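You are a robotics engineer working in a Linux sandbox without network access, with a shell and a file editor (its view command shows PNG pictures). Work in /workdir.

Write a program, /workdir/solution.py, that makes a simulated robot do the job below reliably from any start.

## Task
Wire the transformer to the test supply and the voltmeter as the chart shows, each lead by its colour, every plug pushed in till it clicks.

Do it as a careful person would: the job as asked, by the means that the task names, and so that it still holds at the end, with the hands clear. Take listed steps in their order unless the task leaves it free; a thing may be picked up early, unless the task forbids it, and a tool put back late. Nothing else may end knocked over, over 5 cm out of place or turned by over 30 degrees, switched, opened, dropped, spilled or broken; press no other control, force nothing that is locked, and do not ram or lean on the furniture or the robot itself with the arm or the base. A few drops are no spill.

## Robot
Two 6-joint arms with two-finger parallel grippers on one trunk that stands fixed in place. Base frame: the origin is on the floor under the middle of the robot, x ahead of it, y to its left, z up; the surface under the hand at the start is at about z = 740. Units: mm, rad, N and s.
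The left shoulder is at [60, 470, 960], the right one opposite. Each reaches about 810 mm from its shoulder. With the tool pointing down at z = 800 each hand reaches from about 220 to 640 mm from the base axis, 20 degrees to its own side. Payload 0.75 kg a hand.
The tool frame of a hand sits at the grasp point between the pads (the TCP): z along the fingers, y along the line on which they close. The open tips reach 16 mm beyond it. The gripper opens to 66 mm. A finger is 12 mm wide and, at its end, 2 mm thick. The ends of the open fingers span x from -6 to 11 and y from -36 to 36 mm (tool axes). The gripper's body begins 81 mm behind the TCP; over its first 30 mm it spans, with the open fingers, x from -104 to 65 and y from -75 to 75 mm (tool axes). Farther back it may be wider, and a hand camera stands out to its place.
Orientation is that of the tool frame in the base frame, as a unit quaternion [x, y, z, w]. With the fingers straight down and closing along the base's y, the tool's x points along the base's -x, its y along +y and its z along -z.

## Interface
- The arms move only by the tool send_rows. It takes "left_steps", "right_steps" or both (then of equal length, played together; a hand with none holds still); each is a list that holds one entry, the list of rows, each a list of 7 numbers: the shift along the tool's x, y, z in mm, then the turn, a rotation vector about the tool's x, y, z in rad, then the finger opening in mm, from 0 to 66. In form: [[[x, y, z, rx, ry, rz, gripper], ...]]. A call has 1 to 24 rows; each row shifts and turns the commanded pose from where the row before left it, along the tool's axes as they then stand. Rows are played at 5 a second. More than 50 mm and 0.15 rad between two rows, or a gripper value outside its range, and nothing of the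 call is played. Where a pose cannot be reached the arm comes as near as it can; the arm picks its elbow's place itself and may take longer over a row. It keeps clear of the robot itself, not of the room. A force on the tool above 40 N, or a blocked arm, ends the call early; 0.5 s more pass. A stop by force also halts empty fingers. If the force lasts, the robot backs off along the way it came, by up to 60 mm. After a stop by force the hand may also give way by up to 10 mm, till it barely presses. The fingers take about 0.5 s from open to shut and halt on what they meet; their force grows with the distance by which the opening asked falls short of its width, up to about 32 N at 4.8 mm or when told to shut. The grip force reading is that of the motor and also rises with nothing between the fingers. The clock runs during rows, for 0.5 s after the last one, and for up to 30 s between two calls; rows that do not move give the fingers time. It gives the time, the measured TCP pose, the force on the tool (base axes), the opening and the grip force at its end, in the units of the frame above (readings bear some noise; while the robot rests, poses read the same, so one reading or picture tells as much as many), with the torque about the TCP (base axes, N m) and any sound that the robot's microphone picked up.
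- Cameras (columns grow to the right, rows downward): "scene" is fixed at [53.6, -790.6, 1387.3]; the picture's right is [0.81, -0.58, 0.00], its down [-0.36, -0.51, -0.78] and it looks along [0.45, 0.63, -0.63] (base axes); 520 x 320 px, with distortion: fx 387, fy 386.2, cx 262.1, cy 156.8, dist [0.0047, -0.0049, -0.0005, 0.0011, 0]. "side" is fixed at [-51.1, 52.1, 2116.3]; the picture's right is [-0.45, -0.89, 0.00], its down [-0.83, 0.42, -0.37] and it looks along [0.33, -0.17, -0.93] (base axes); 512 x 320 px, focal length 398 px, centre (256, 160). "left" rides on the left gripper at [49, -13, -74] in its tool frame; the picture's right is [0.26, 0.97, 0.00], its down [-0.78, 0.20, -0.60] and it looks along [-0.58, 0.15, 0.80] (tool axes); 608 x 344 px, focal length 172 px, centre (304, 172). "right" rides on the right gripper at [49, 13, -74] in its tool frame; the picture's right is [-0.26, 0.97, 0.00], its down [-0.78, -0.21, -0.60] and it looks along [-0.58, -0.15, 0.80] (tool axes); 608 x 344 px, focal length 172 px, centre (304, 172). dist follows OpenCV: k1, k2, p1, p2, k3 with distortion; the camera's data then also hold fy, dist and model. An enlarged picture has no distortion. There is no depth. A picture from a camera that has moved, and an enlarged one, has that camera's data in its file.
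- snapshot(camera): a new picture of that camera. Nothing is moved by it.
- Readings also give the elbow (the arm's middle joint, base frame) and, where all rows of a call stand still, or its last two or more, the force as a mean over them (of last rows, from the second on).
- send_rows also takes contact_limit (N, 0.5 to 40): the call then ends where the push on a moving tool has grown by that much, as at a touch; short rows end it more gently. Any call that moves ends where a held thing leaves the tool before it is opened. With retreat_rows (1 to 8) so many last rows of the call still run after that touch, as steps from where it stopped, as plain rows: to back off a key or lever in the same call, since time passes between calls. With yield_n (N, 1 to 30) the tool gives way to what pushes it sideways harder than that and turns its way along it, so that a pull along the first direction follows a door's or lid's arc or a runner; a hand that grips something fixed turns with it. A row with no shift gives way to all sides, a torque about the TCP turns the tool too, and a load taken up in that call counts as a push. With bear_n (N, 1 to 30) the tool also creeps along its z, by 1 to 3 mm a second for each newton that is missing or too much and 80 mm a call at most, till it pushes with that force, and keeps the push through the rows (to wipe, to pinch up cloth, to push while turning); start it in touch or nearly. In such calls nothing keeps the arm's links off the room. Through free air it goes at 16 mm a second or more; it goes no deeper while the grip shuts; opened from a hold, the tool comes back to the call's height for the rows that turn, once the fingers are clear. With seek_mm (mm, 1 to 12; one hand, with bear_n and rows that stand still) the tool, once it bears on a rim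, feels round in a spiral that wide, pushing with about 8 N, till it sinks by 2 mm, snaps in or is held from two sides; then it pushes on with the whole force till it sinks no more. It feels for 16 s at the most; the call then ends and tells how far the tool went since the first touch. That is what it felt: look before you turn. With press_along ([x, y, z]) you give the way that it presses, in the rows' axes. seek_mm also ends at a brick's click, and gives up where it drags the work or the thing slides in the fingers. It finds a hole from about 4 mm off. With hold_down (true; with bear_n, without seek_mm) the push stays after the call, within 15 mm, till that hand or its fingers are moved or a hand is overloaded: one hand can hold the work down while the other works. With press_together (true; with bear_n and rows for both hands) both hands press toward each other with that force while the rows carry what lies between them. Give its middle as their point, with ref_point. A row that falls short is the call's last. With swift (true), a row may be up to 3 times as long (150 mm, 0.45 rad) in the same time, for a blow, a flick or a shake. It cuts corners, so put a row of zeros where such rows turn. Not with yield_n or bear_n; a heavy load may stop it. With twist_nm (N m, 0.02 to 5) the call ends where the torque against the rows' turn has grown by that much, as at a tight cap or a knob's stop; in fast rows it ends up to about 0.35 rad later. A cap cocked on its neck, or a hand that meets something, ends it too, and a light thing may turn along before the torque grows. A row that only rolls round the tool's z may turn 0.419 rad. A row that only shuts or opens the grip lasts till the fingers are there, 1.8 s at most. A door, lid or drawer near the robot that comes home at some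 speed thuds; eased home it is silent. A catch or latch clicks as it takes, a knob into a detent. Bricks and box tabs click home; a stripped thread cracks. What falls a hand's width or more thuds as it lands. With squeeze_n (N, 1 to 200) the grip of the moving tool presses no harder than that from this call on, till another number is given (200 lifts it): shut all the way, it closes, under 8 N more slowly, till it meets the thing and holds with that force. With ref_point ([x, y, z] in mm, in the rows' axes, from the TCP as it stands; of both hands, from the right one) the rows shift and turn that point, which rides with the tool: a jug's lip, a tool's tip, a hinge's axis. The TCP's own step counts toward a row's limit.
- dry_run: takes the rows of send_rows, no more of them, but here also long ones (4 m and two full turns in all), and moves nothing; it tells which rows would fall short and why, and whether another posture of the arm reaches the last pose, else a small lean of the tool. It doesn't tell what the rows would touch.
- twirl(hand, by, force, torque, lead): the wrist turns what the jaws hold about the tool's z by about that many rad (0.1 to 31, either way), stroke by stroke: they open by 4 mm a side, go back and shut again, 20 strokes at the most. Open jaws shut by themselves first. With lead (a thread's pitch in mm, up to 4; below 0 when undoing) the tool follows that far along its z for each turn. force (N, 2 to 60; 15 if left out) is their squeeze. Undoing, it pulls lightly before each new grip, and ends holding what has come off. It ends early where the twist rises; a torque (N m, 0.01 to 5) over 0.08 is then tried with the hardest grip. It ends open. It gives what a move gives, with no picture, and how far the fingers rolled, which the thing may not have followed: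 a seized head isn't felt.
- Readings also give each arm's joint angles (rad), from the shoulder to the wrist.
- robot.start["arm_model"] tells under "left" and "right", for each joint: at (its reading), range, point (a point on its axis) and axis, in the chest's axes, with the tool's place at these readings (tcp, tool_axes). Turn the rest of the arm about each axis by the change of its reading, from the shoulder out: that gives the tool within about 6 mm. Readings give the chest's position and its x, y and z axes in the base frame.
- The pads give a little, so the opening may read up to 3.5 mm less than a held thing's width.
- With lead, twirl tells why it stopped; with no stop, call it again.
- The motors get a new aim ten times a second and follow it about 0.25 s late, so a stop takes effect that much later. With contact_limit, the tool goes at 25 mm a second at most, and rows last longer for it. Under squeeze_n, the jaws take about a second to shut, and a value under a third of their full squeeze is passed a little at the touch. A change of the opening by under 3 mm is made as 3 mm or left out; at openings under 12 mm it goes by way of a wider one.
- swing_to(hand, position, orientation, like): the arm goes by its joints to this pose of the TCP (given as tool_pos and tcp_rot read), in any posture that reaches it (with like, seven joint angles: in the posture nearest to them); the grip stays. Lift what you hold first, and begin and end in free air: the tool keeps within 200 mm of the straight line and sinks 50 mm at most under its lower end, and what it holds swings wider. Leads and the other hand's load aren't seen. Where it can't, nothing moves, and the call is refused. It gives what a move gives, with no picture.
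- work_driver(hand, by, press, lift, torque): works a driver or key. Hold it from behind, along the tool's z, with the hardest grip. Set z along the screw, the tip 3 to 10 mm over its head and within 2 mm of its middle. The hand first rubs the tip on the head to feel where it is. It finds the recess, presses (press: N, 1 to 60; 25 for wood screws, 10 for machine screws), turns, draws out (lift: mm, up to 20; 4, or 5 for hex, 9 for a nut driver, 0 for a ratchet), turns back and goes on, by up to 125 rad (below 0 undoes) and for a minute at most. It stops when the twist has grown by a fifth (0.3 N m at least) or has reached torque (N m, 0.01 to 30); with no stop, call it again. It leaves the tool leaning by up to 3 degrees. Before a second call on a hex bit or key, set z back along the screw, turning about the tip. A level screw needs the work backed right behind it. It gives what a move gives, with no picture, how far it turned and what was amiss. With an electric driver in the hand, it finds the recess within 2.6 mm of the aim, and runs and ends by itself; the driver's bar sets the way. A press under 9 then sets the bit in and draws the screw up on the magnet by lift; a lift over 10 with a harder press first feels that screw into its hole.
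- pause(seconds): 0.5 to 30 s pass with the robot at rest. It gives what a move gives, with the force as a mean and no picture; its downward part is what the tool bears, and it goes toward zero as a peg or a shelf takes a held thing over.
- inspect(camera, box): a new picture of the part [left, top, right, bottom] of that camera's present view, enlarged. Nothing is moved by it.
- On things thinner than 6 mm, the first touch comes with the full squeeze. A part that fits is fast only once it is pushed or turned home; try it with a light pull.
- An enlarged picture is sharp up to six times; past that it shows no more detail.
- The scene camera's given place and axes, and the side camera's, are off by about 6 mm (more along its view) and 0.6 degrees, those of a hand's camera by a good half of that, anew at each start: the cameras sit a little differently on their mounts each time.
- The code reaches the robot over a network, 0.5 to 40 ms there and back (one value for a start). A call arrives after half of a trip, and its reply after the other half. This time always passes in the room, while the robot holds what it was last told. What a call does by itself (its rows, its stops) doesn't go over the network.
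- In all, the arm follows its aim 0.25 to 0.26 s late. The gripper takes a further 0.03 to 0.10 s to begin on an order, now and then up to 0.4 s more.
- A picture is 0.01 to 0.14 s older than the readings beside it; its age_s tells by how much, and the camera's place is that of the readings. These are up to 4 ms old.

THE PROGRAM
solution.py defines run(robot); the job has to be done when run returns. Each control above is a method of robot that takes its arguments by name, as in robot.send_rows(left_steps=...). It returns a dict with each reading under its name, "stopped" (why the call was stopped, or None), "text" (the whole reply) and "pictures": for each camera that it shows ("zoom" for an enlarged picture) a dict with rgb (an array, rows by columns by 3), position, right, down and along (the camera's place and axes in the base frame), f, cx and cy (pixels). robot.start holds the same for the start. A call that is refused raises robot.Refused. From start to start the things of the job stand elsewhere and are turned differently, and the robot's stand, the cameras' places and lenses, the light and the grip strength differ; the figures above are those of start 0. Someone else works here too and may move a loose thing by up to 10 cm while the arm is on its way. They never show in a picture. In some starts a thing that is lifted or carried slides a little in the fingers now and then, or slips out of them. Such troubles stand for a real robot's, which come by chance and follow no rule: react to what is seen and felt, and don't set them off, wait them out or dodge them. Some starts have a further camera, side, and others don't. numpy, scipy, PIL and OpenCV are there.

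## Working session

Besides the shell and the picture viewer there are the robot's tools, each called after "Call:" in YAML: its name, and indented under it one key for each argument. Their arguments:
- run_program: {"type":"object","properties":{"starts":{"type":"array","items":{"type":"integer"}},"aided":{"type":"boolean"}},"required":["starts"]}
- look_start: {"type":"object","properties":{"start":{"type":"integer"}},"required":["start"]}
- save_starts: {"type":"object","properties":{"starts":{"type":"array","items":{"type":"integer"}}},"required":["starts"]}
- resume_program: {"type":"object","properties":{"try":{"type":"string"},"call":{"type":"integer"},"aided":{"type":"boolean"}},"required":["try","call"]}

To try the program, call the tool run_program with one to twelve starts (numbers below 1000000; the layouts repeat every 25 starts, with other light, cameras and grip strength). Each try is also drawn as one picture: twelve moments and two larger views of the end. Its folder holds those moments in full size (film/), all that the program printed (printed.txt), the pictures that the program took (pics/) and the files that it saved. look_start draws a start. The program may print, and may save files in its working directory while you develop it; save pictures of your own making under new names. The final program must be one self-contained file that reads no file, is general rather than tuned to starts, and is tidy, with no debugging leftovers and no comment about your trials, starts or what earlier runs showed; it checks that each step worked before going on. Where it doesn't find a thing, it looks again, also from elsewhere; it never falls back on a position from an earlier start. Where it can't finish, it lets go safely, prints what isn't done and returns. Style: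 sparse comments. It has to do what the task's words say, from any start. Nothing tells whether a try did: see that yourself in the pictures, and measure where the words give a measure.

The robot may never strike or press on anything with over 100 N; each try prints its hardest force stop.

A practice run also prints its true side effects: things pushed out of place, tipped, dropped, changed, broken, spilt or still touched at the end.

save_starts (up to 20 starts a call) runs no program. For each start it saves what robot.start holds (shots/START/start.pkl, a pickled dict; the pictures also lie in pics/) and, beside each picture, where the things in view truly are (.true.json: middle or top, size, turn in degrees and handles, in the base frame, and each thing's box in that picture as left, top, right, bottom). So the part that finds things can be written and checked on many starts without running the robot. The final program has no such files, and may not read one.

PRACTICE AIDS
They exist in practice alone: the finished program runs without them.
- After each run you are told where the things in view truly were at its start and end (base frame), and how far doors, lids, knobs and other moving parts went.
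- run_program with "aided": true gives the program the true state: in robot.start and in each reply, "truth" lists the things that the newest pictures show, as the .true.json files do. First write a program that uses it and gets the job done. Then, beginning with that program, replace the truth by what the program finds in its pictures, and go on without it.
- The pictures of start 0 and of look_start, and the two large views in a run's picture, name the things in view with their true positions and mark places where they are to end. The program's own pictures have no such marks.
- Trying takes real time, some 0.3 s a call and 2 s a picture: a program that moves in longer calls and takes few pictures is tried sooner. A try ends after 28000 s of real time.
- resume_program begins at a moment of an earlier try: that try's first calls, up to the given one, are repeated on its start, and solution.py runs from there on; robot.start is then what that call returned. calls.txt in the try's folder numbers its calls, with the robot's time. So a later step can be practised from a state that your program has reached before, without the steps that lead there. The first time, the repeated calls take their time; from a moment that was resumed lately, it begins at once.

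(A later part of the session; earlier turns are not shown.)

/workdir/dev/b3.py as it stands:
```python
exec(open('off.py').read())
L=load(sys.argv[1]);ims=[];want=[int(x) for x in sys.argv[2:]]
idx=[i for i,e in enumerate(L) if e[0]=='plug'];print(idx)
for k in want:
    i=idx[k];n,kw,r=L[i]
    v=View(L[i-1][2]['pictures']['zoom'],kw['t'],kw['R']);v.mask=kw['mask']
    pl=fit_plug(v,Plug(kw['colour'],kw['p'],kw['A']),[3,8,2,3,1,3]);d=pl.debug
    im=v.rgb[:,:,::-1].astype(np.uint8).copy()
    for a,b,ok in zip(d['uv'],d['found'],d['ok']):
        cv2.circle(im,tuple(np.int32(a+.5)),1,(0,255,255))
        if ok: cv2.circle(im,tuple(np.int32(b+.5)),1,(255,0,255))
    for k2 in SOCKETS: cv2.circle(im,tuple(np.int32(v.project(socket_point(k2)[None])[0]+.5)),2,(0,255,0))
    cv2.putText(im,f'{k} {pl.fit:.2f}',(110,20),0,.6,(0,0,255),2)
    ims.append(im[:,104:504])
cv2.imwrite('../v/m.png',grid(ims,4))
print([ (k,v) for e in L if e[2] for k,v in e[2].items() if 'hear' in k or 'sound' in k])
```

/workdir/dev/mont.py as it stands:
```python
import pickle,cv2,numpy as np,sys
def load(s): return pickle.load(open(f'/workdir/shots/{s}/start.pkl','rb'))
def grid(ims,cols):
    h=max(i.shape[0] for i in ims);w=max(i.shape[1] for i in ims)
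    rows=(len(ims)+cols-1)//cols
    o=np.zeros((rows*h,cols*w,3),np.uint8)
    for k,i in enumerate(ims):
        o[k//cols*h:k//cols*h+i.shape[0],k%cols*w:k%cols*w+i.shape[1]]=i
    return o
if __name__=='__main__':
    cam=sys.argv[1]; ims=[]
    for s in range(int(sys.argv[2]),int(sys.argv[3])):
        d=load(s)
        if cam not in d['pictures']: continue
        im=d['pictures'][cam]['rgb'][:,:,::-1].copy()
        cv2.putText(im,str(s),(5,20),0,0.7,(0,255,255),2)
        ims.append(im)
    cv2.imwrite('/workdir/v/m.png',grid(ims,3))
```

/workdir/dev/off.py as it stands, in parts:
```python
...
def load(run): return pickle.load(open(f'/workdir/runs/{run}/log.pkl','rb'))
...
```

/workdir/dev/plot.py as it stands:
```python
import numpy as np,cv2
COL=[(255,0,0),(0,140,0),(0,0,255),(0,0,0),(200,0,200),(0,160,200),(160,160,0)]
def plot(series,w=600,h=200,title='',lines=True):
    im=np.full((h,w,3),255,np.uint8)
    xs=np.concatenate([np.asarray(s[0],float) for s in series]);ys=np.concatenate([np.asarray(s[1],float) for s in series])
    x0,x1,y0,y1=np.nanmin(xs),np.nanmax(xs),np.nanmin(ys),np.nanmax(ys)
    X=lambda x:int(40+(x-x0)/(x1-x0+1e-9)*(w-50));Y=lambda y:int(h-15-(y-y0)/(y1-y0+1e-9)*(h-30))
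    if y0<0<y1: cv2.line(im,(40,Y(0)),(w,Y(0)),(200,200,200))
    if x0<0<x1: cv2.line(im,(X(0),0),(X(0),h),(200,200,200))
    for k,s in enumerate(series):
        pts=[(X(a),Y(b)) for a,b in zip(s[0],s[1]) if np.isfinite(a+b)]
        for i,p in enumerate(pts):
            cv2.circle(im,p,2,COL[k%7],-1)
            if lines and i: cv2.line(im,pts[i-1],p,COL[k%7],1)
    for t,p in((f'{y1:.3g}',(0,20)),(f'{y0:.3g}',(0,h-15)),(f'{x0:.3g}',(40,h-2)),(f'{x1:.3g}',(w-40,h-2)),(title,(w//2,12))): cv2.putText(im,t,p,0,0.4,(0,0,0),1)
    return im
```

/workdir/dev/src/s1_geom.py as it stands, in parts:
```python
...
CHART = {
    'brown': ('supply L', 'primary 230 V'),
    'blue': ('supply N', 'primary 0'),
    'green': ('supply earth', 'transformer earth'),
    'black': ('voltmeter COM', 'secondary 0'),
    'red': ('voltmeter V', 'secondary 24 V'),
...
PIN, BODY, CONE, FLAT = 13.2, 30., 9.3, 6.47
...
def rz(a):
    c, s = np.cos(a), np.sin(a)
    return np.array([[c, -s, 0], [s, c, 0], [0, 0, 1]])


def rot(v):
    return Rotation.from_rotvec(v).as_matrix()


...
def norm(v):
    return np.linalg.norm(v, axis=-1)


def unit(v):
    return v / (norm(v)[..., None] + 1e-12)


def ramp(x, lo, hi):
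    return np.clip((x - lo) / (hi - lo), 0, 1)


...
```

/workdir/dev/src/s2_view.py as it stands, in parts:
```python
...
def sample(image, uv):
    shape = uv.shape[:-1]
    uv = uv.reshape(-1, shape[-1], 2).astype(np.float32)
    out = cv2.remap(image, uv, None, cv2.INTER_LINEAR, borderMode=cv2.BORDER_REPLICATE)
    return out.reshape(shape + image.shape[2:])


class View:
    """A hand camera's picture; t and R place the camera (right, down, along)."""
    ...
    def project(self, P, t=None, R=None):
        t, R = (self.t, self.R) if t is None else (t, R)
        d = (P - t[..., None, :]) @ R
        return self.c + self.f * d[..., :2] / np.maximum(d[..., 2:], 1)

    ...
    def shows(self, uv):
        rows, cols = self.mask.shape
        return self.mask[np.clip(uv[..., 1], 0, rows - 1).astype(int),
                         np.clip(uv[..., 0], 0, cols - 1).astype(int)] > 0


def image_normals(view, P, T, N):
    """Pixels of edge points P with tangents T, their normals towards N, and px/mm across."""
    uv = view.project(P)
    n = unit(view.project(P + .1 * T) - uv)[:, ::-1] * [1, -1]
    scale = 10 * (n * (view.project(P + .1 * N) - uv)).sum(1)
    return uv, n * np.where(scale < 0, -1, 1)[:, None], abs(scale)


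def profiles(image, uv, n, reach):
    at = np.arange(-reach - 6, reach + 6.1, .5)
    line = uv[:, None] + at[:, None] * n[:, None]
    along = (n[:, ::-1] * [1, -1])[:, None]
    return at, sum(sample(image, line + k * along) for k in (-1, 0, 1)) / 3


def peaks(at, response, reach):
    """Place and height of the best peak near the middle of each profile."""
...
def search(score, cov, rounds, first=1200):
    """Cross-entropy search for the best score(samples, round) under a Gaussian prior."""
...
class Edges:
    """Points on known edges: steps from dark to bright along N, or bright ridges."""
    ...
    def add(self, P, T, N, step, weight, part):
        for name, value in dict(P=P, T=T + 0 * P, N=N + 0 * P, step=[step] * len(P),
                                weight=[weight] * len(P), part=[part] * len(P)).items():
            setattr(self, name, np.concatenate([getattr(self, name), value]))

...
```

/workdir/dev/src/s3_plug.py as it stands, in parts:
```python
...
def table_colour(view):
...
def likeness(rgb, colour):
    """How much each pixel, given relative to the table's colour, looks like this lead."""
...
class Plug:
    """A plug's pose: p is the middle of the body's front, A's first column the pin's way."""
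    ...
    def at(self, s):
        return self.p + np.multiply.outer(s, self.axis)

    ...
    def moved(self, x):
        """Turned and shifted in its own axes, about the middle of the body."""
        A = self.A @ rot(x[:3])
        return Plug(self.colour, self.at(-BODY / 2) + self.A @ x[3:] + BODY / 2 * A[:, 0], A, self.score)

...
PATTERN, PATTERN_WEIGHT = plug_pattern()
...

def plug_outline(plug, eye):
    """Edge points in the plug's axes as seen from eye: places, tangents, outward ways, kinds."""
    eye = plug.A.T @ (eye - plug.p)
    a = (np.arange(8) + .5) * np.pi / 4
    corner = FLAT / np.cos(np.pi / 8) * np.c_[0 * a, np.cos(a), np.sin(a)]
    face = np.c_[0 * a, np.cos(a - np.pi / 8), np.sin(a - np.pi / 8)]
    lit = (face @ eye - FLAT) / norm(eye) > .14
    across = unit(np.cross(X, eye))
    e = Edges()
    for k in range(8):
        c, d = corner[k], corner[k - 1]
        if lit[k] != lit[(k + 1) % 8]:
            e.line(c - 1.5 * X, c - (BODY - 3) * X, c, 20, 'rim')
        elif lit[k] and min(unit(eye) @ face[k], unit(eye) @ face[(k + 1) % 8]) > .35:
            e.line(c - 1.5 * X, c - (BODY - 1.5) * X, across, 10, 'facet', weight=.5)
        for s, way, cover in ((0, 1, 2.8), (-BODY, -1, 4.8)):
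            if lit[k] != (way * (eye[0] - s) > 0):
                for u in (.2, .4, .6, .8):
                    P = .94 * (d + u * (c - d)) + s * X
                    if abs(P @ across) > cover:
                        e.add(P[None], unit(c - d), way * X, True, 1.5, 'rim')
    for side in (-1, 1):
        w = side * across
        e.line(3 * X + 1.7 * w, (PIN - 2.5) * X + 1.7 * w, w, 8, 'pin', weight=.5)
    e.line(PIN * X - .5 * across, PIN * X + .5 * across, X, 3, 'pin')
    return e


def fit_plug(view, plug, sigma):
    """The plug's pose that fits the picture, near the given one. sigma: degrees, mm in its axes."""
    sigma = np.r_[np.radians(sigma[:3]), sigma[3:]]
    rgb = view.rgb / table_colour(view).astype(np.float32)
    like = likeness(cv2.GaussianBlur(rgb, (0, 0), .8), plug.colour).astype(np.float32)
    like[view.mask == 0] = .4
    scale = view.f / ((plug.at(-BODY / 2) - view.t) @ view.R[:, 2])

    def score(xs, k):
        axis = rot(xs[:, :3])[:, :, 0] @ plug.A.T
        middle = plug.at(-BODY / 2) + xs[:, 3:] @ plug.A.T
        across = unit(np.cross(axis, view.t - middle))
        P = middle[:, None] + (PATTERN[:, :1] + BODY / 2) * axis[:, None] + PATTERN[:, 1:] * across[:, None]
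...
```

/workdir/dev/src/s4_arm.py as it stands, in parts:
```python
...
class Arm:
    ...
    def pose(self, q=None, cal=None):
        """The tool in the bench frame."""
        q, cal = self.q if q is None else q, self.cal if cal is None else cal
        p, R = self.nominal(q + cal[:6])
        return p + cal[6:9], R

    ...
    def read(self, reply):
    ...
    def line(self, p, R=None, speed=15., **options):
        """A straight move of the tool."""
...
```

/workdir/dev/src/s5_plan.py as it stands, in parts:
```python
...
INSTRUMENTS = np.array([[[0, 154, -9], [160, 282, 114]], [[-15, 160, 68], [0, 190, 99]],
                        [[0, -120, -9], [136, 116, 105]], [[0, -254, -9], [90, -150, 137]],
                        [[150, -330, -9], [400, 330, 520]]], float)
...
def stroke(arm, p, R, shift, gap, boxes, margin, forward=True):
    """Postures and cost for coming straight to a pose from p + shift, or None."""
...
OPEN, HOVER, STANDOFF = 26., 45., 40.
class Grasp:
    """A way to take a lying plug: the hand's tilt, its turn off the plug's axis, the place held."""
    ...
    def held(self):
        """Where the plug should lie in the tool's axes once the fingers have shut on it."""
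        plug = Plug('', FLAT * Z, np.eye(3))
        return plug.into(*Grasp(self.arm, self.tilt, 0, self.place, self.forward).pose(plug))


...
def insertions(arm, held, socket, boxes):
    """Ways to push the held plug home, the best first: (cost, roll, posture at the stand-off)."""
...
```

View /workdir/v/m.png

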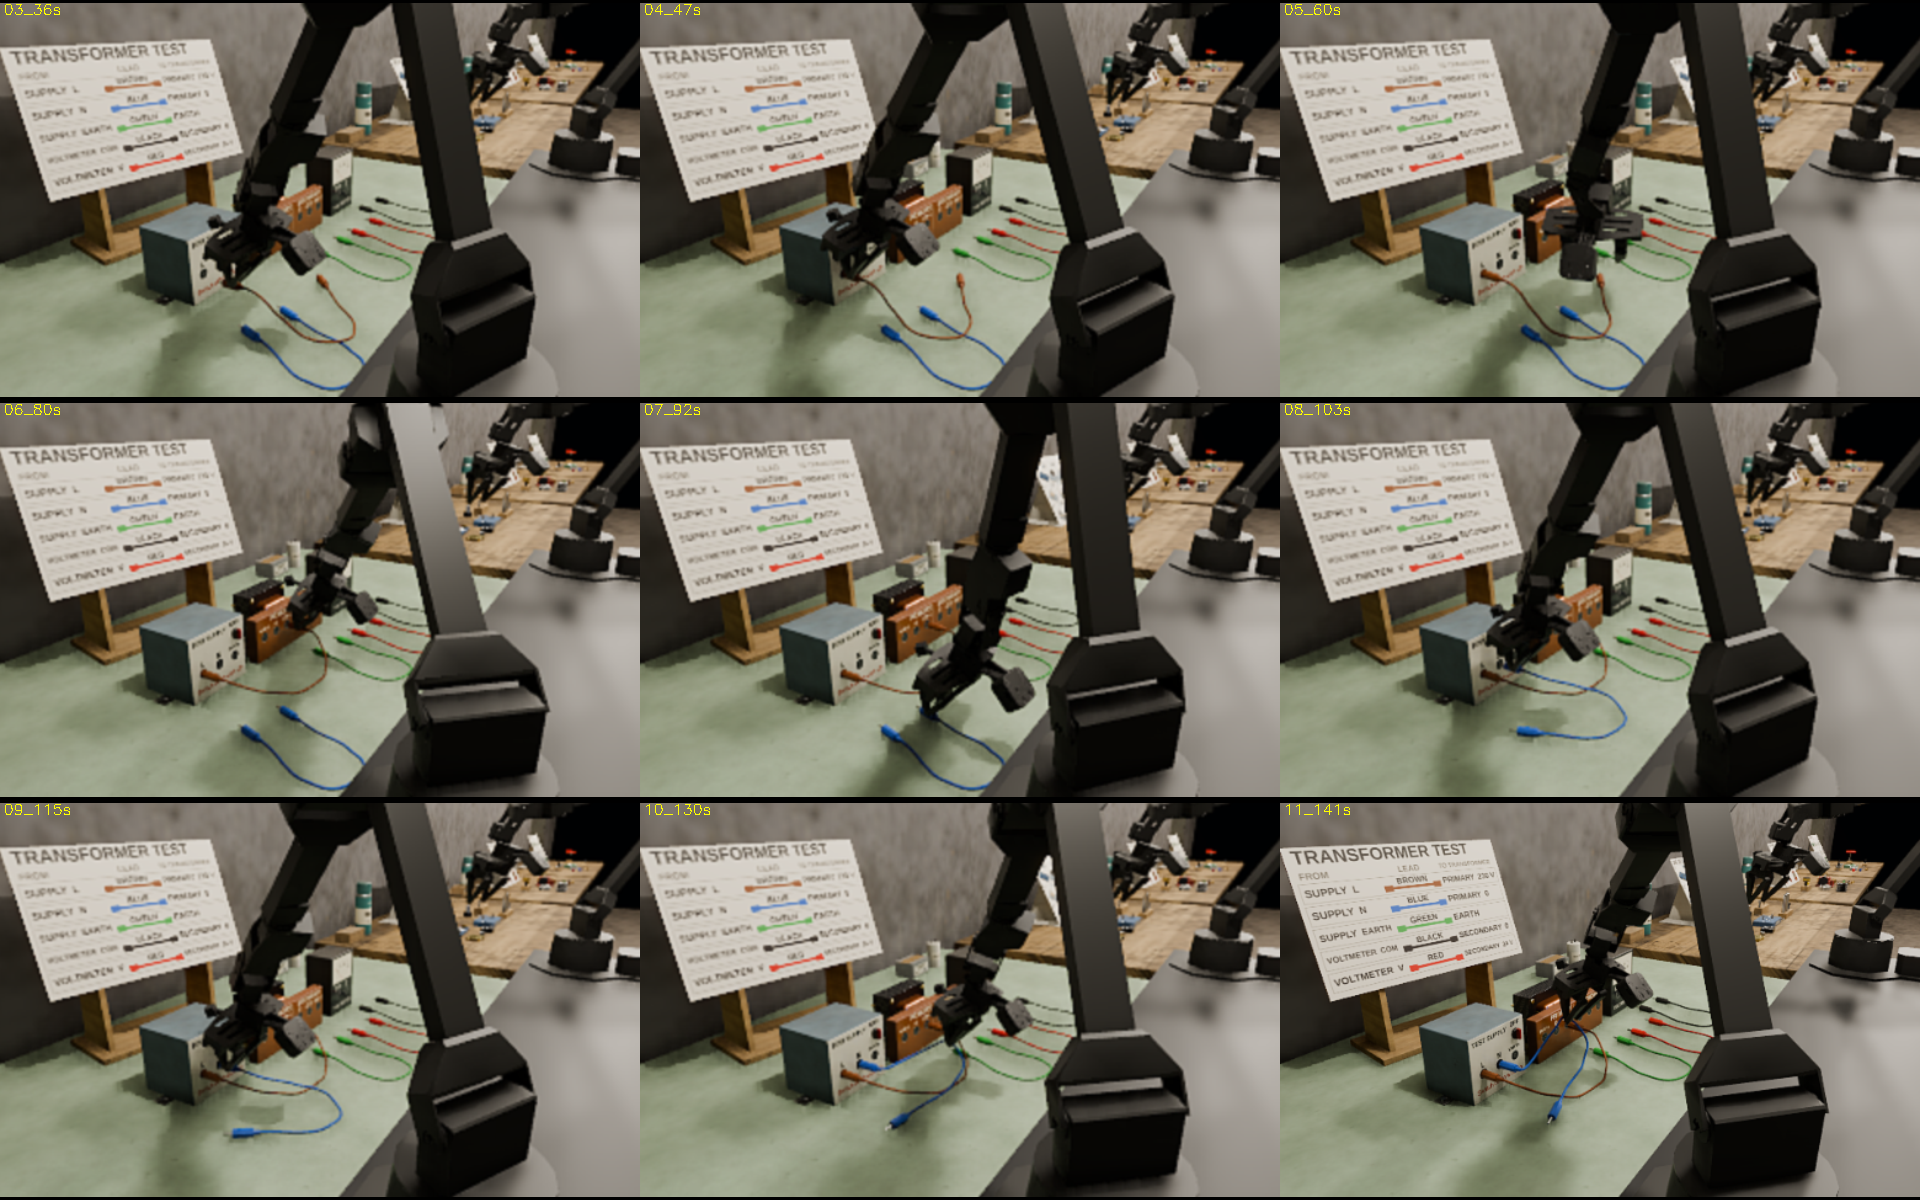

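```bash
cd /workdir/dev; cat > c1.py <<'E'
exec(open('off.py').read())
L=load('010_start3');last={}
for i,(n,kw,r) in enumerate(L):
    if r and r.get('truth'):
        s=[(t['name'][:2],t['centre'],t['yaw'],t['tilt']) for t in r['truth'] if t['name'] in('blue plug','brown plug')]
        if s!=last and i%4==0: print(i,r.get('time'),s)
        last=s
E
python c1.py | cut -c1-230 | head -30
cat > c2.py <<'E'
exec(open('off.py').read())
import json
def truth(s):
    out={}
    for cam in('scene','side','left','right'):
        try: d=json.load(open(f'/workdir/shots/{s}/pics/000_{cam}.true.json'))
        except: continue
        d=d.get('things',d) if isinstance(d,dict) else d
        for t in d: out[(t['name'],tuple(t['centre']))]=t
    return list(out.values())
class F:
    def __init__(s,k): s.start=pickle.load(open(f'/workdir/shots/{k}/start.pkl','rb'))
def layout(s):
    T=truth(s);tr=[t for t in T if 'transformer' in t['name']][0];o=np.array(tr['centre'])+[-68,-3.5,0];o[2]=740
    arms=[Arm(F(s),h) for h in('left','right')]
    for a in arms: a.cal[6:9]=-o
    P=[]
    for t in T:
        if 'plug' in t['name']:
            A=rz(np.radians(t['yaw']+90));c=np.array(t['centre'])-o;c[2]=FLAT
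            P.append(Plug(t['name'].split()[0],c+A[:,0]*(26.3-PIN),A))
    return o,arms,P
if __name__=='__main__':
  for s in range(25):
    o,arms,P=layout(s);line=f'{s} x{o[0]:.0f} y{o[1]:.0f} '
    for col in('blue','brown','green','red','black'):
        for pl in [p for p in P if p.colour==col]:
            tag=''
            for a in arms:
                for tilt in(30,25,20,15,10):
                    ok=any(stroke(a,*Grasp(a,tilt,sk).pose(pl),HOVER*Z,OPEN,INSTRUMENTS,4) for sk in(0,-10,10))
                    if ok:
                        tag+=a.side[0]+str(tilt)+''.join('+' if insertions(a,Grasp(a,tilt).held(),k,INSTRUMENTS) else '-' for k in CHART[col]);break
            line+=f'|{col[:3]} {pl.at(-22)[0]:.0f},{pl.at(-22)[1]:.0f},{pl.yaw:.0f} {tag or "XXX"}'
    print(line)
E
python c2.py
```

```text
0 0.0 [('br', [382.0, 232.0, 746.0], -92.0, 90), ('br', [380.0, 160.0, 746.0], -92.0, 90), ('bl', [397.0, 344.0, 746.0], -105.0, 90), ('bl', [379.0, 274.0, 746.0], -105.0, 90)]
44 38.5 [('br', [486.0, 304.0, 789.0], -90.0, 86), ('br', [385.0, 163.0, 747.0], -136.0, 90), ('bl', [397.0, 344.0, 746.0], -105.0, 90), ('bl', [379.0, 274.0, 746.0], -105.0, 90)]
48 40.0 [('br', [495.0, 303.0, 788.0], -90.0, 88), ('br', [386.0, 163.0, 746.0], -139.0, 90), ('bl', [397.0, 344.0, 746.0], -105.0, 90), ('bl', [379.0, 274.0, 746.0], -105.0, 90)]
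56 44.3 [('br', [503.0, 303.0, 788.0], -91.0, 89), ('br', [387.0, 163.0, 746.0], -142.0, 90), ('bl', [397.0, 344.0, 746.0], -105.0, 90), ('bl', [379.0, 274.0, 746.0], -105.0, 90)]
60 45.9 [('br', [505.0, 303.0, 788.0], -90.0, 90), ('br', [387.0, 163.0, 746.0], -143.0, 90), ('bl', [397.0, 344.0, 746.0], -105.0, 90), ('bl', [379.0, 274.0, 746.0], -105.0, 90)]
96 74.7 [('br', [507.0, 303.0, 788.0], -90.0, 90), ('br', [489.0, 70.0, 787.0], -90.0, 90), ('bl', [397.0, 344.0, 746.0], -105.0, 90), ('bl', [379.0, 274.0, 746.0], -105.0, 90)]
100 79.9 [('br', [507.0, 303.0, 788.0], -90.0, 90), ('br', [503.0, 69.0, 787.0], -88.0, 93), ('bl', [397.0, 344.0, 746.0], -105.0, 90), ('bl', [379.0, 274.0, 746.0], -105.0, 90)]
104 81.8 [('br', [507.0, 303.0, 788.0], -90.0, 90), ('br', [502.0, 70.0, 787.0], -89.0, 93), ('bl', [397.0, 344.0, 746.0], -105.0, 90), ('bl', [379.0, 274.0, 746.0], -105.0, 90)]
116 93.7 [('br', [507.0, 303.0, 788.0], -90.0, 90), ('br', [502.0, 70.0, 787.0], -89.0, 93), ('bl', [397.0, 344.0, 746.0], -104.0, 90), ('bl', [379.0, 274.0, 747.0], -92.0, 90)]
128 100.2 [('br', [507.0, 303.0, 788.0], -90.0, 90), ('br', [502.0, 70.0, 787.0], -89.0, 93), ('bl', [401.0, 344.0, 747.0], -73.0, 90), ('bl', [479.0, 262.0, 788.0], -88.0, 86)]
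136 105.1 [('br', [507.0, 303.0, 788.0], -90.0, 90), ('br', [502.0, 70.0, 787.0], -89.0, 93), ('bl', [402.0, 345.0, 746.0], -65.0, 90), ('bl', [498.0, 265.0, 788.0], -90.0, 90)]
140 106.8 [('br', [507.0, 303.0, 788.0], -90.0, 90), ('br', [502.0, 70.0, 787.0], -89.0, 93), ('bl', [402.0, 345.0, 746.0], -65.0, 90), ('bl', [501.0, 264.0, 787.0], -89.0, 92)]
148 111.2 [('br', [507.0, 303.0, 788.0], -90.0, 90), ('br', [502.0, 70.0, 787.0], -89.0, 93), ('bl', [406.0, 351.0, 746.0], -53.0, 90), ('bl', [504.0, 266.0, 788.0], -92.0, 91)]
152 112.7 [('br', [507.0, 303.0, 788.0], -90.0, 90), ('br', [502.0, 70.0, 787.0], -89.0, 93), ('bl', [406.0, 351.0, 746.0], -53.0, 90), ('bl', [504.0, 264.0, 788.0], -88.0, 89)]
156 114.9 [('br', [507.0, 303.0, 788.0], -90.0, 90), ('br', [502.0, 70.0, 787.0], -89.0, 93), ('bl', [406.0, 351.0, 746.0], -53.0, 90), ('bl', [504.0, 264.0, 788.0], -89.0, 90)]
168 126.1 [('br', [507.0, 303.0, 788.0], -90.0, 90), ('br', [502.0, 70.0, 787.0], -89.0, 93), ('bl', [406.0, 352.0, 746.0], -53.0, 90), ('bl', [504.0, 265.0, 788.0], -89.0, 90)]
180 133.2 [('br', [507.0, 303.0, 788.0], -90.0, 90), ('br', [502.0, 70.0, 787.0], -89.0, 93), ('bl', [401.0, 306.0, 748.0], 1.0, 87), ('bl', [504.0, 264.0, 788.0], -87.0, 90)]
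188 137.7 [('br', [507.0, 303.0, 788.0], -90.0, 90), ('br', [502.0, 70.0, 787.0], -90.0, 93), ('bl', [399.0, 302.0, 749.0], 12.0, 82), ('bl', [504.0, 264.0, 788.0], -87.0, 90)]
0 x519 y-104 |blu -124,349,30 l30++|blu -88,287,29 l30++|bro -121,202,-17 l30++|bro -142,134,-17 l30++r30-+|gre -100,57,8 l30++r30++|gre -90,-14,8 r30++|red -57,-144,-2 r30++|red -59,-216,-2 r30++|bla -219,-217,38 r10-+|bla -175,-274,38 r30++
1 x519 y-54 |blu -76,350,11 l30++|blu -62,279,11 l30++|bro -67,198,-10 l30++|bro -80,127,-10 l30++|gre -124,71,19 l30++r30-+|gre -136,-13,9 r30-+|red -116,-55,-4 r30++|red -110,-123,-4 r30++|bla -132,-228,24 r30++|bla -103,-294,24 r30++
2 x519 y-54 |blu -134,313,-15 l30++|blu -152,243,-15 l30++|bro -59,201,-21 l30++|bro -85,134,-21 l30++|gre -111,36,-10 l30++r30-+|gre -123,-35,-10 l30++r30-+|red -132,-85,16 r30++|red -112,-154,15 r30++|bla -132,-205,-21 r30++|bla -159,-280,-22 r30++
3 x519 y46 |blu -131,300,-15 l30++|blu -149,230,-15 l30++|bro -146,186,-2 l30++|bro -148,114,-2 l30++|gre -85,27,-10 l30++|gre -97,-43,-10 l30++r30--|red -105,-94,-5 l30-+r30++|red -110,-166,-5 r30++|bla -56,-223,-7 r30++|bla -66,-294,-7 r30++
4 x519 y-54 |blu -100,269,27 l30++|blu -67,205,27 l30++|bro -137,168,17 l30++|bro -116,99,17 l30++r30-+|gre -57,17,-7 l30++r30-+|gre -66,-55,-7 r30-+|red -156,-19,-3 l25--r25++|red -161,-90,-3 r20-+|bla -82,-276,3 r30++|bla -78,-348,3 r30++
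5 x519 y-54 |blu -9,390,-21 l30++|blu -35,323,-21 l30++|bro -55,198,-32 l30++|bro -93,137,-32 l30++|gre -101,54,-18 l30++r30-+|gre -123,-14,-18 l30++r30-+|red -95,-79,15 r30++|red -77,-149,15 r30++|bla -108,-267,24 r15-+|bla -79,-333,24 r30++
6 x519 y46 |blu -68,299,8 l30++|blu -58,228,8 l30++|bro -111,162,-20 l30++|bro -136,94,-20 l30++|gre -75,12,-5 l30++|gre -81,-59,-5 l30++r30--|red -98,-112,25 r30++|red -68,-178,25 r30++|bla -172,-211,-13 r20-+|bla -187,-285,-11 r15-+
7 x519 y-54 |blu -157,320,-11 l25++|blu -172,249,-11 l20++|bro -97,201,-38 l30++|bro -141,144,-38 l30++|gre -75,7,13 r30-+|gre -59,-63,13 r30-+|red -117,-161,34 r20-+|red -77,-221,34 r30++|bla -60,-294,21 r30++|bla -34,-361,21 r30++
8 x519 y-4 |blu 20,393,-38 l30++|blu -24,337,-38 l30++|bro -155,92,-21 l30++|bro -180,25,-21 l20++r20-+|gre -56,85,2 l30++|gre -54,13,2 l30++r30-+|red -140,-74,-1 l30-+r30++|red -142,-146,-1 r30++|bla -111,-232,31 r20-+|bla -74,-293,31 r30++
9 x519 y-54 |blu -92,358,30 l30++|blu -56,295,30 l30++|bro -81,208,-20 l30++|bro -99,135,-20 l30++|gre -119,26,-15 l30++r30-+|gre -138,-44,-15 l30++r30-+|red -69,-65,5 r30++|red -63,-137,5 r30++|bla -71,-276,26 r30++|bla -39,-341,26 r30++
10 x519 y-54 |blu -89,301,12 l30++|blu -74,231,12 l30++|bro -144,93,-13 l30++r30-+|bro -160,23,-13 l25++r25-+|gre -80,31,-24 l30++r30-+|gre -110,-35,-25 l30++r30-+|red -54,-171,-1 r30++|red -55,-244,0 r30++|bla -178,-232,29 r15-+|bla -149,-301,27 r30++
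11 x519 y-104 |blu -50,292,-25 l30++|blu -81,227,-25 l30++|bro -137,163,26 l30++r30-+|bro -119,92,28 l30++r30-+|gre -91,23,-4 r30++|gre -94,-48,-2 r30++|red -79,-97,-10 r30++|red -91,-168,-10 r30++|bla -155,-269,25 r30++|bla -125,-334,25 r30++
12 x519 y46 |blu -90,365,-20 l30++|blu -115,298,-20 l15++|bro -96,146,-34 l25++|bro -137,87,-34 l30++|gre -137,14,25 l30++r30--|gre -107,-51,25 l30++r30--|red -79,-97,14 r30++|red -61,-166,14 r30++|bla -81,-291,-31 r30++|bla -118,-352,-31 r30++
13 x519 y-104 |blu -84,328,18 l30++|blu -62,259,18 l30++|bro -84,192,14 l30++|bro -67,122,14 l30++r30-+|gre -105,28,11 r30++|gre -91,-43,11 r30++|red -100,-118,-4 r30++|red -106,-190,-4 r30++|bla -61,-311,30 r30++|bla -25,-373,30 r30++
14 x519 y-54 |blu -79,343,-2 l30++|blu -82,271,-2 l30++|bro -166,100,3 l20++r20-+|bro -163,26,3 l20++r20-+|gre -82,152,-4 l30++|gre -88,80,-4 l30++r30-+|red -145,-90,7 r30++|red -136,-161,7 r30++|bla -120,-238,9 r30++|bla -110,-309,9 r30++
15 x519 y46 |blu -72,334,-3 l30++|blu -76,262,-3 l30++|bro -64,178,3 l30++|bro -61,106,3 l30++|gre -98,30,34 l30++r30--|gre -57,-29,34 r30--|red -65,-91,-8 l30-+r30++|red -76,-162,-8 r30++|bla -196,-156,23 r10--|bla -167,-222,24 r20-+
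16 x519 y-104 |blu -173,294,-5 l15+-|blu -180,222,-5 l15+-|bro -120,150,22 l30++r30-+|bro -92,83,22 r30-+|gre -134,35,20 r30++|gre -111,-31,16 r30++|red -59,-125,-21 r30++|red -85,-192,-21 r30++|bla -132,-252,-22 r30++|bla -159,-319,-22 r30++
17 x519 y46 |blu -140,308,8 l30++|blu -130,237,8 l30++|bro -70,180,-12 l30++|bro -86,109,-12 l30++|gre -111,8,11 l30++r30--|gre -98,-62,11 l30++r30--|red -109,-119,27 r30++|red -77,-183,27 r30++|bla -69,-301,9 r30++|bla -58,-373,9 r30++
18 x519 y-54 |blu -187,316,27 l20++|blu -154,252,27 l30++|bro -119,181,-17 l30++|bro -138,112,-16 l30++|gre -83,3,9 r30-+|gre -72,-69,9 r30-+|red -104,-123,5 r30++|red -98,-195,5 r30++|bla -111,-277,-4 r30++|bla -116,-349,-4 r30++
19 x519 y-54 |blu -76,315,8 l30++|blu -66,243,8 l30++|bro -136,183,8 l30++|bro -126,112,8 l30++r30-+|gre -96,5,27 r30-+|gre -64,-59,27 r30-+|red -172,-10,20 r20-+|red -154,-96,10 r25++|bla 4,-312,3 r30++|bla 8,-384,3 r25++
20 x519 y-104 |blu -121,278,16 l30++|blu -101,209,16 l30++|bro -88,154,1 l30++r30-+|bro -87,82,1 l30++r30-+|gre -67,15,-20 r30++|gre -91,-53,-20 r30++|red -60,-170,-12 r30++|red -76,-241,-10 r30++|bla -152,-206,-10 r30++|bla -179,-286,-18 r20-+
21 x519 y-54 |blu -139,344,9 l30++|blu -128,273,9 l30++|bro -111,76,6 l30++r30-+|bro -106,5,4 l30++r30-+|gre -55,41,-8 l30++r30-+|gre -64,-31,-7 r30-+|red -145,-114,28 r30++|red -113,-177,25 r30++|bla -126,-254,-20 r30++|bla -153,-319,-24 r30++
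22 x469 y46 |blu -2,385,-34 l30++|blu -43,326,-34 l30++|bro -72,203,18 l30++|bro -47,141,15 l30++|gre -113,44,-21 l25++|gre -140,-19,-21 l15-+r15--|red -97,-70,-14 l30-+r30++|red -114,-140,-14 r20-+|bla -29,-301,-13 r30++|bla -45,-371,-13 r30++
23 x519 y-54 |blu -123,291,16 l30++|blu -103,221,16 l30++|bro -83,177,10 l30++|bro -70,106,10 l30++r30-+|gre -114,13,10 l30++r30-+|gre -101,-58,10 r30-+|red -93,-127,-12 r30++|red -108,-198,-12 r30++|bla -162,-257,16 r20-+|bla -141,-326,16 r30++
24 x519 y-54 |blu -48,370,22 l30++|blu -21,303,22 XXX|bro -110,191,18 l30++|bro -88,122,18 l30++r30-+|gre -90,54,22 l30++r30-+|gre -63,-12,22 r30-+|red -116,-99,9 r30++|red -105,-170,9 r30++|bla -86,-257,-17 r30++|bla -106,-326,-17 r30++
```

```bash
cd /workdir/dev; python b3.py 010_start3 1 2 3 4 10 11 12 13 16 17 18 19
```

```text
[27, 33, 36, 40, 47, 53, 59, 65, 69, 79, 85, 88, 92, 99, 102, 112, 118, 121, 125, 132, 138, 144, 150, 154, 164, 170, 173, 177, 184, 187]
[('heard', 'snap')]
```

View /workdir/v/m.png

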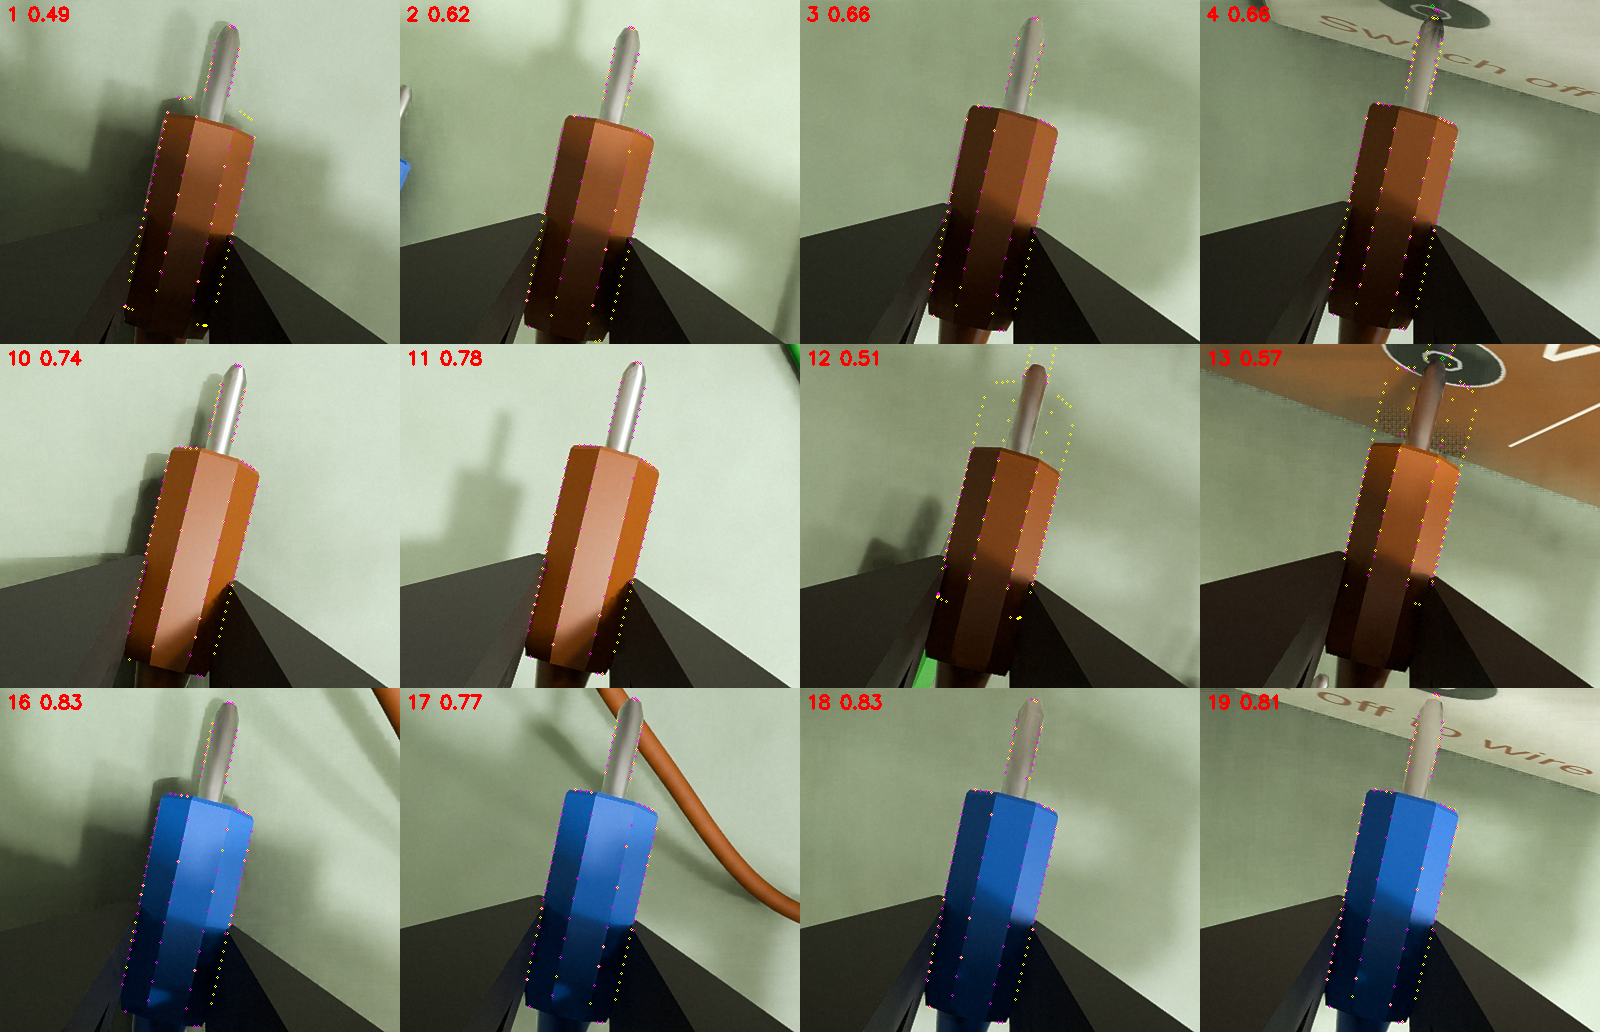

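```bash
cd /workdir/dev; python - <<'E'
s=open('src/s3_plug.py').read()
a=s.index('def plug_outline');
new='''def plug_outline(plug, eye):
    """Edge points in the plug's axes as seen from eye."""
    eye = plug.A.T @ (eye - plug.p)
    a = (np.arange(8) + .5) * np.pi / 4
    corner = FLAT / np.cos(np.pi / 8) * np.c_[0 * a, np.cos(a), np.sin(a)]
    face = np.c_[0 * a, np.cos(a - np.pi / 8), np.sin(a - np.pi / 8)]
    lit = (face @ eye - FLAT) / norm(eye) > .14
    across = unit(np.cross(X, eye))
    e = Edges()
    for k in range(8):
        c, d = corner[k], corner[k - 1]
        if lit[k] != lit[(k + 1) % 8]:
            e.line(c - 1.5 * X, c - (BODY - 3) * X, c, 20, 'side')
        elif lit[k] and min(unit(eye) @ face[k], unit(eye) @ face[(k + 1) % 8]) > .35:
            e.line(c - 1.5 * X, c - (BODY - 1.5) * X, across, 10, 'facet', weight=.5)
        for s, way, cover, part in ((0, 1, 2.8, 'front'), (-BODY, -1, 4.8, 'rear')):
            if lit[k] != (way * (eye[0] - s) > 0):
                for u in (.2, .4, .6, .8):
                    P = .94 * (d + u * (c - d)) + s * X
                    if abs(P @ across) > cover:
                        e.add(P[None], unit(c - d), way * X, True, 1.5, part)
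    for side in (-1, 1):
        w = side * across
        e.line(3 * X + 1.7 * w, (PIN - 2.5) * X + 1.7 * w, w, 8, 'pin', weight=.5)
    e.line(PIN * X - .5 * across, PIN * X + .5 * across, X, 3, 'tip')
    return e


def outline_in(view, plug):
    e = plug_outline(plug, view.t)
    return e, *image_normals(view, plug.p + e.P @ plug.A.T, e.T @ plug.A.T, e.N @ plug.A.T)[:2]


def fit_plug(view, plug, sigma):
    """The plug's pose that fits the picture, near the given one. sigma: degrees, mm in its axes."""
    sigma = np.r_[np.radians(sigma[:3]), sigma[3:]]
    rgb = view.rgb / table_colour(view).astype(np.float32)
    like = likeness(cv2.GaussianBlur(rgb, (0, 0), .8), plug.colour).astype(np.float32)
    like[view.mask == 0] = .4
    scale = view.f / ((plug.at(-BODY / 2) - view.t) @ view.R[:, 2])
    outline, _, normals = outline_in(view, plug)
    share = dict(side=.25, facet=0, front=.3, rear=.05, pin=.15, tip=.1)
    weight = np.array([share[part] / (outline.part == part).sum() for part in outline.part])

    def colour_score(xs, blur):
        axis = rot(xs[:, :3])[:, :, 0] @ plug.A.T
        middle = plug.at(-BODY / 2) + xs[:, 3:] @ plug.A.T
        across = unit(np.cross(axis, view.t - middle))
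        P = middle[:, None] + (PATTERN[:, :1] + BODY / 2) * axis[:, None] + PATTERN[:, 1:] * across[:, None]
        return sample(cv2.GaussianBlur(like, (0, 0), blur), view.project(P)) @ PATTERN_WEIGHT

    def score(xs, k):
        blur = max(1., scale * .75 ** k * 1.6)
        gy, gx = np.gradient(cv2.GaussianBlur(np.log(rgb + .15), (0, 0), blur), axis=(0, 1))
        P = (outline.P + BODY / 2 * X) @ rot(xs[:, :3]).transpose(0, 2, 1) + xs[:, None, 3:]
        uv = view.project(plug.at(-BODY / 2) + P @ plug.A.T)
        slope = norm(sample(gx, uv) * normals[:, :1] + sample(gy, uv) * normals[:, 1:])
        return colour_score(xs, 1.5 * blur) + np.where(view.shows(uv), np.tanh(4 * blur * slope), .3) @ weight

    x, _ = search(score, np.diag(sigma ** 2), 7, 1000)
    x[0] = 0
    steps = np.diag([1e-4] * 3 + [1e-2] * 3)
    for reach in (1.5, 1., .7, .5, .4):
        reach = max(2., np.round(2 * reach * scale) / 2)
        e, uv, n = outline_in(view, plug.moved(x))
        at, values = profiles(np.dstack([rgb, like]), uv, n, reach)
        slope = norm(gaussian_filter1d(values[..., :3], 2, 1, order=1))
        drop = ramp(-gaussian_filter1d(values[..., 3], 4, 1, order=1), 0, .05)
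        rim = np.isin(e.part, ('side', 'front', 'rear'))
        d, height = peaks(at, slope * np.where(rim[:, None], .25 + .75 * drop, 1), reach)
        d += peaks(*rebase(at, slope, d), 1.)[0]
        found = uv + d[:, None] * n
        seen = view.shows(uv + 2 * n)
        ok = seen & (height > .012) & (abs(d) < reach)
        for _ in range(3):
            poses = [plug.moved(x + step) for step in np.r_[np.zeros((1, 6)), steps]]
            uvs = np.array([view.project(q.p + e.P @ q.A.T) for q in poses])
            r = ((found - uvs[0]) * n).sum(1)
            J = (((uvs[1:] - uvs[0]) * n).sum(-1) / steps.sum(1)[:, None]).T
            w = ok * e.weight / (1 + (2.5 * r / reach) ** 2) ** 2
            H = J.T @ (J * w[:, None]) + np.diag(sigma ** -2.)
            x += np.linalg.solve(H, J.T @ (w * r) - x / sigma ** 2)
    fitted, good = plug.moved(x), ok & (abs(r) < 1.3)
    fitted.score = float(colour_score(x[None], scale * .7)[0])
    fitted.fit = np.mean([good[k].sum() / max(3, seen[k].sum())
                          for k in (e.part == 'side', e.part == 'front', np.isin(e.part, ('pin', 'tip')))])
    fitted.debug = dict(found=found, uv=uvs[0], ok=ok, r=r, n=n, e=e, H=H, x=x, like=like)  # DEV
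    return fitted


def rebase(at, response, centre):
    """Short pieces of the profiles round the given places."""
    near = np.arange(-7, 7.1, .5)
    return near, np.array([np.interp(c + near, at, line) for c, line in zip(centre, response)])
'''
open('src/s3_plug.py','w').write(s[:a]+new)
E
cat > c3.py <<'E'
exec(open('off.py').read())
L=load('010_start3')
idx=[i for i,e in enumerate(L) if e[0]=='plug']
for k,i in enumerate(idx):
    n,kw,r=L[i]
    v=View(L[i-1][2]['pictures']['zoom'],kw['t'],kw['R']);v.mask=kw['mask']
    t=time.time();pl=fit_plug(v,Plug(kw['colour'],kw['p'],kw['A']),[3,8,2,3,1,3]);d=pl.debug
    print(k,kw['colour'],np.degrees(d['x'][:3]).round(1),d['x'][3:].round(1),pl.at(PIN).round(1),'%.2f %.2f %.1fs'%(pl.score,pl.fit,time.time()-t))
E
python c3.py
```

```text
0 brown [-0.7 -2.7  0.4] [ 0.3 -0.3 -2. ] [-111.5  183.9    6.3] 0.83 0.88 0.1s
1 brown [ 1.7 -3.7  0.6] [-1.1  0.1 -3.9] [-111.   181.5    6.4] 0.49 0.77 0.1s
2 brown [  0.4 -12.3   1.5] [-1.7 -0.1 -0.8] [-109.5  183.    57.8] 0.57 0.78 0.1s
3 brown [-0.1  0.2  0.1] [-0.  -0.  -0.1] [-33.8 259.2  44.1] 0.62 0.75 0.1s
4 brown [-0.   0.1  0. ] [0.  0.1 0. ] [ -1.2 255.2  46.5] 0.59 0.81 0.1s
5 brown [-1.  13.3 -1. ] [-0.4  0.   0.7] [  5.3 255.2  38.9] 0.54 0.66 0.1s
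6 brown [-1.3  3.4 -0.5] [-0.3 -0.2  0.2] [  8.5 255.6  42.8] 0.54 0.71 0.1s
7 brown [-1.3 -1.5 -0.2] [-0.1 -0.1  1.1] [ 13.3 256.1  45.8] 0.52 0.63 0.1s
8 brown [-0.1 -5.7  0.1] [-1.1  0.3  1.6] [ 13.3 256.4  49. ] 0.42 0.48 0.1s
9 brown [ 0.2 -2.7  0.2] [0.  0.  0.2] [-116.6   94.4    8.3] 0.66 0.83 0.1s
10 brown [-0.6 -4.4 -0.6] [ 0.2 -0.  -2.2] [-122.1   89.9    6.3] 0.48 0.83 0.1s
11 brown [-0.2 -0.3  0.1] [ 0.1 -0.  -0.3] [-123.1   87.6   56.6] 0.49 0.91 0.1s
12 brown [ 0.1  0.2 -0.1] [ 0.  -0.   0.1] [-32.5  23.8  45.4] 0.50 0.78 0.1s
13 brown [-0.   0.8  0.2] [-0.   0.   0.2] [-1.3 23.5 45.5] 0.21 0.70 0.1s
14 brown [-1.  29.  -1.5] [-2.1  0.1  0.1] [12.9 18.7 29.1] 0.53 0.49 0.2s
15 blue [-0.2 -1.2  0.1] [ 0.1 -0.1 -0.9] [-116.4  220.5    6.9] 0.98 0.88 0.1s
16 blue [-0.2 -3.6  1.1] [-0.6  0.3 -0.5] [-115.6  225.5    6.8] 0.81 0.87 0.1s
17 blue [-0.4 -0.3 -0.2] [ 0.  -0.1 -0.3] [-114.   222.9   60. ] 0.84 0.87 0.1s
18 blue [ 0.1 -9.7  0.8] [ 0.2 -0.1 -1.7] [-32.3 216.3  47.3] 0.85 0.77 0.1s
19 blue [-0.2 -3.7  0.1] [0.2 0.  0.6] [ -3.1 218.1  49. ] 0.85 0.86 0.1s
20 blue [-0.3 -2.1  0. ] [-0.2  0.   0.6] [  3.4 217.7  45.4] 0.83 0.85 0.1s
21 blue [ 1.  -1.2  0. ] [-0.4  0.1  0.5] [  8.1 217.8  45.7] 0.82 0.74 0.1s
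22 blue [ 0.5 -2.2 -0. ] [-0.4  0.   0.6] [  9.8 217.8  45.6] 0.82 0.72 0.1s
23 blue [ 0.9 -1.4 -0.3] [-0.5  0.   0.4] [ 10.  218.   45.9] 0.82 0.67 0.1s
24 blue [-0.  -0.1  1.6] [4.9 1.1 0.7] [-123.8  158.4    7.1] 0.26 0.21 0.1s
25 blue [ 0.7 -6.9 -1.1] [ 4.2 -2.1  1.2] [-124.4  152.4   11.4] 0.15 0.34 0.1s
26 blue [  1.9 -10.9   2.1] [-0.6 -2.3 -1.7] [-126.1  154.    61.8] 0.27 0.27 0.1s
27 blue [-2.  -5.2 -5.4] [-8.6  0.3 -1.6] [-29.3  72.1  46.5] 0.13 0.19 0.1s
28 blue [ 1.  -7.3 -1. ] [ 0.8 -0.4  0.9] [ 5.1 72.4 47.1] 0.06 0.16 0.1s
29 blue [-0.2 -6.9 -4.1] [-7.1 -0.3  8.3] [ 8.1 78.8 50.5] 0.12 0.43 0.1s
```

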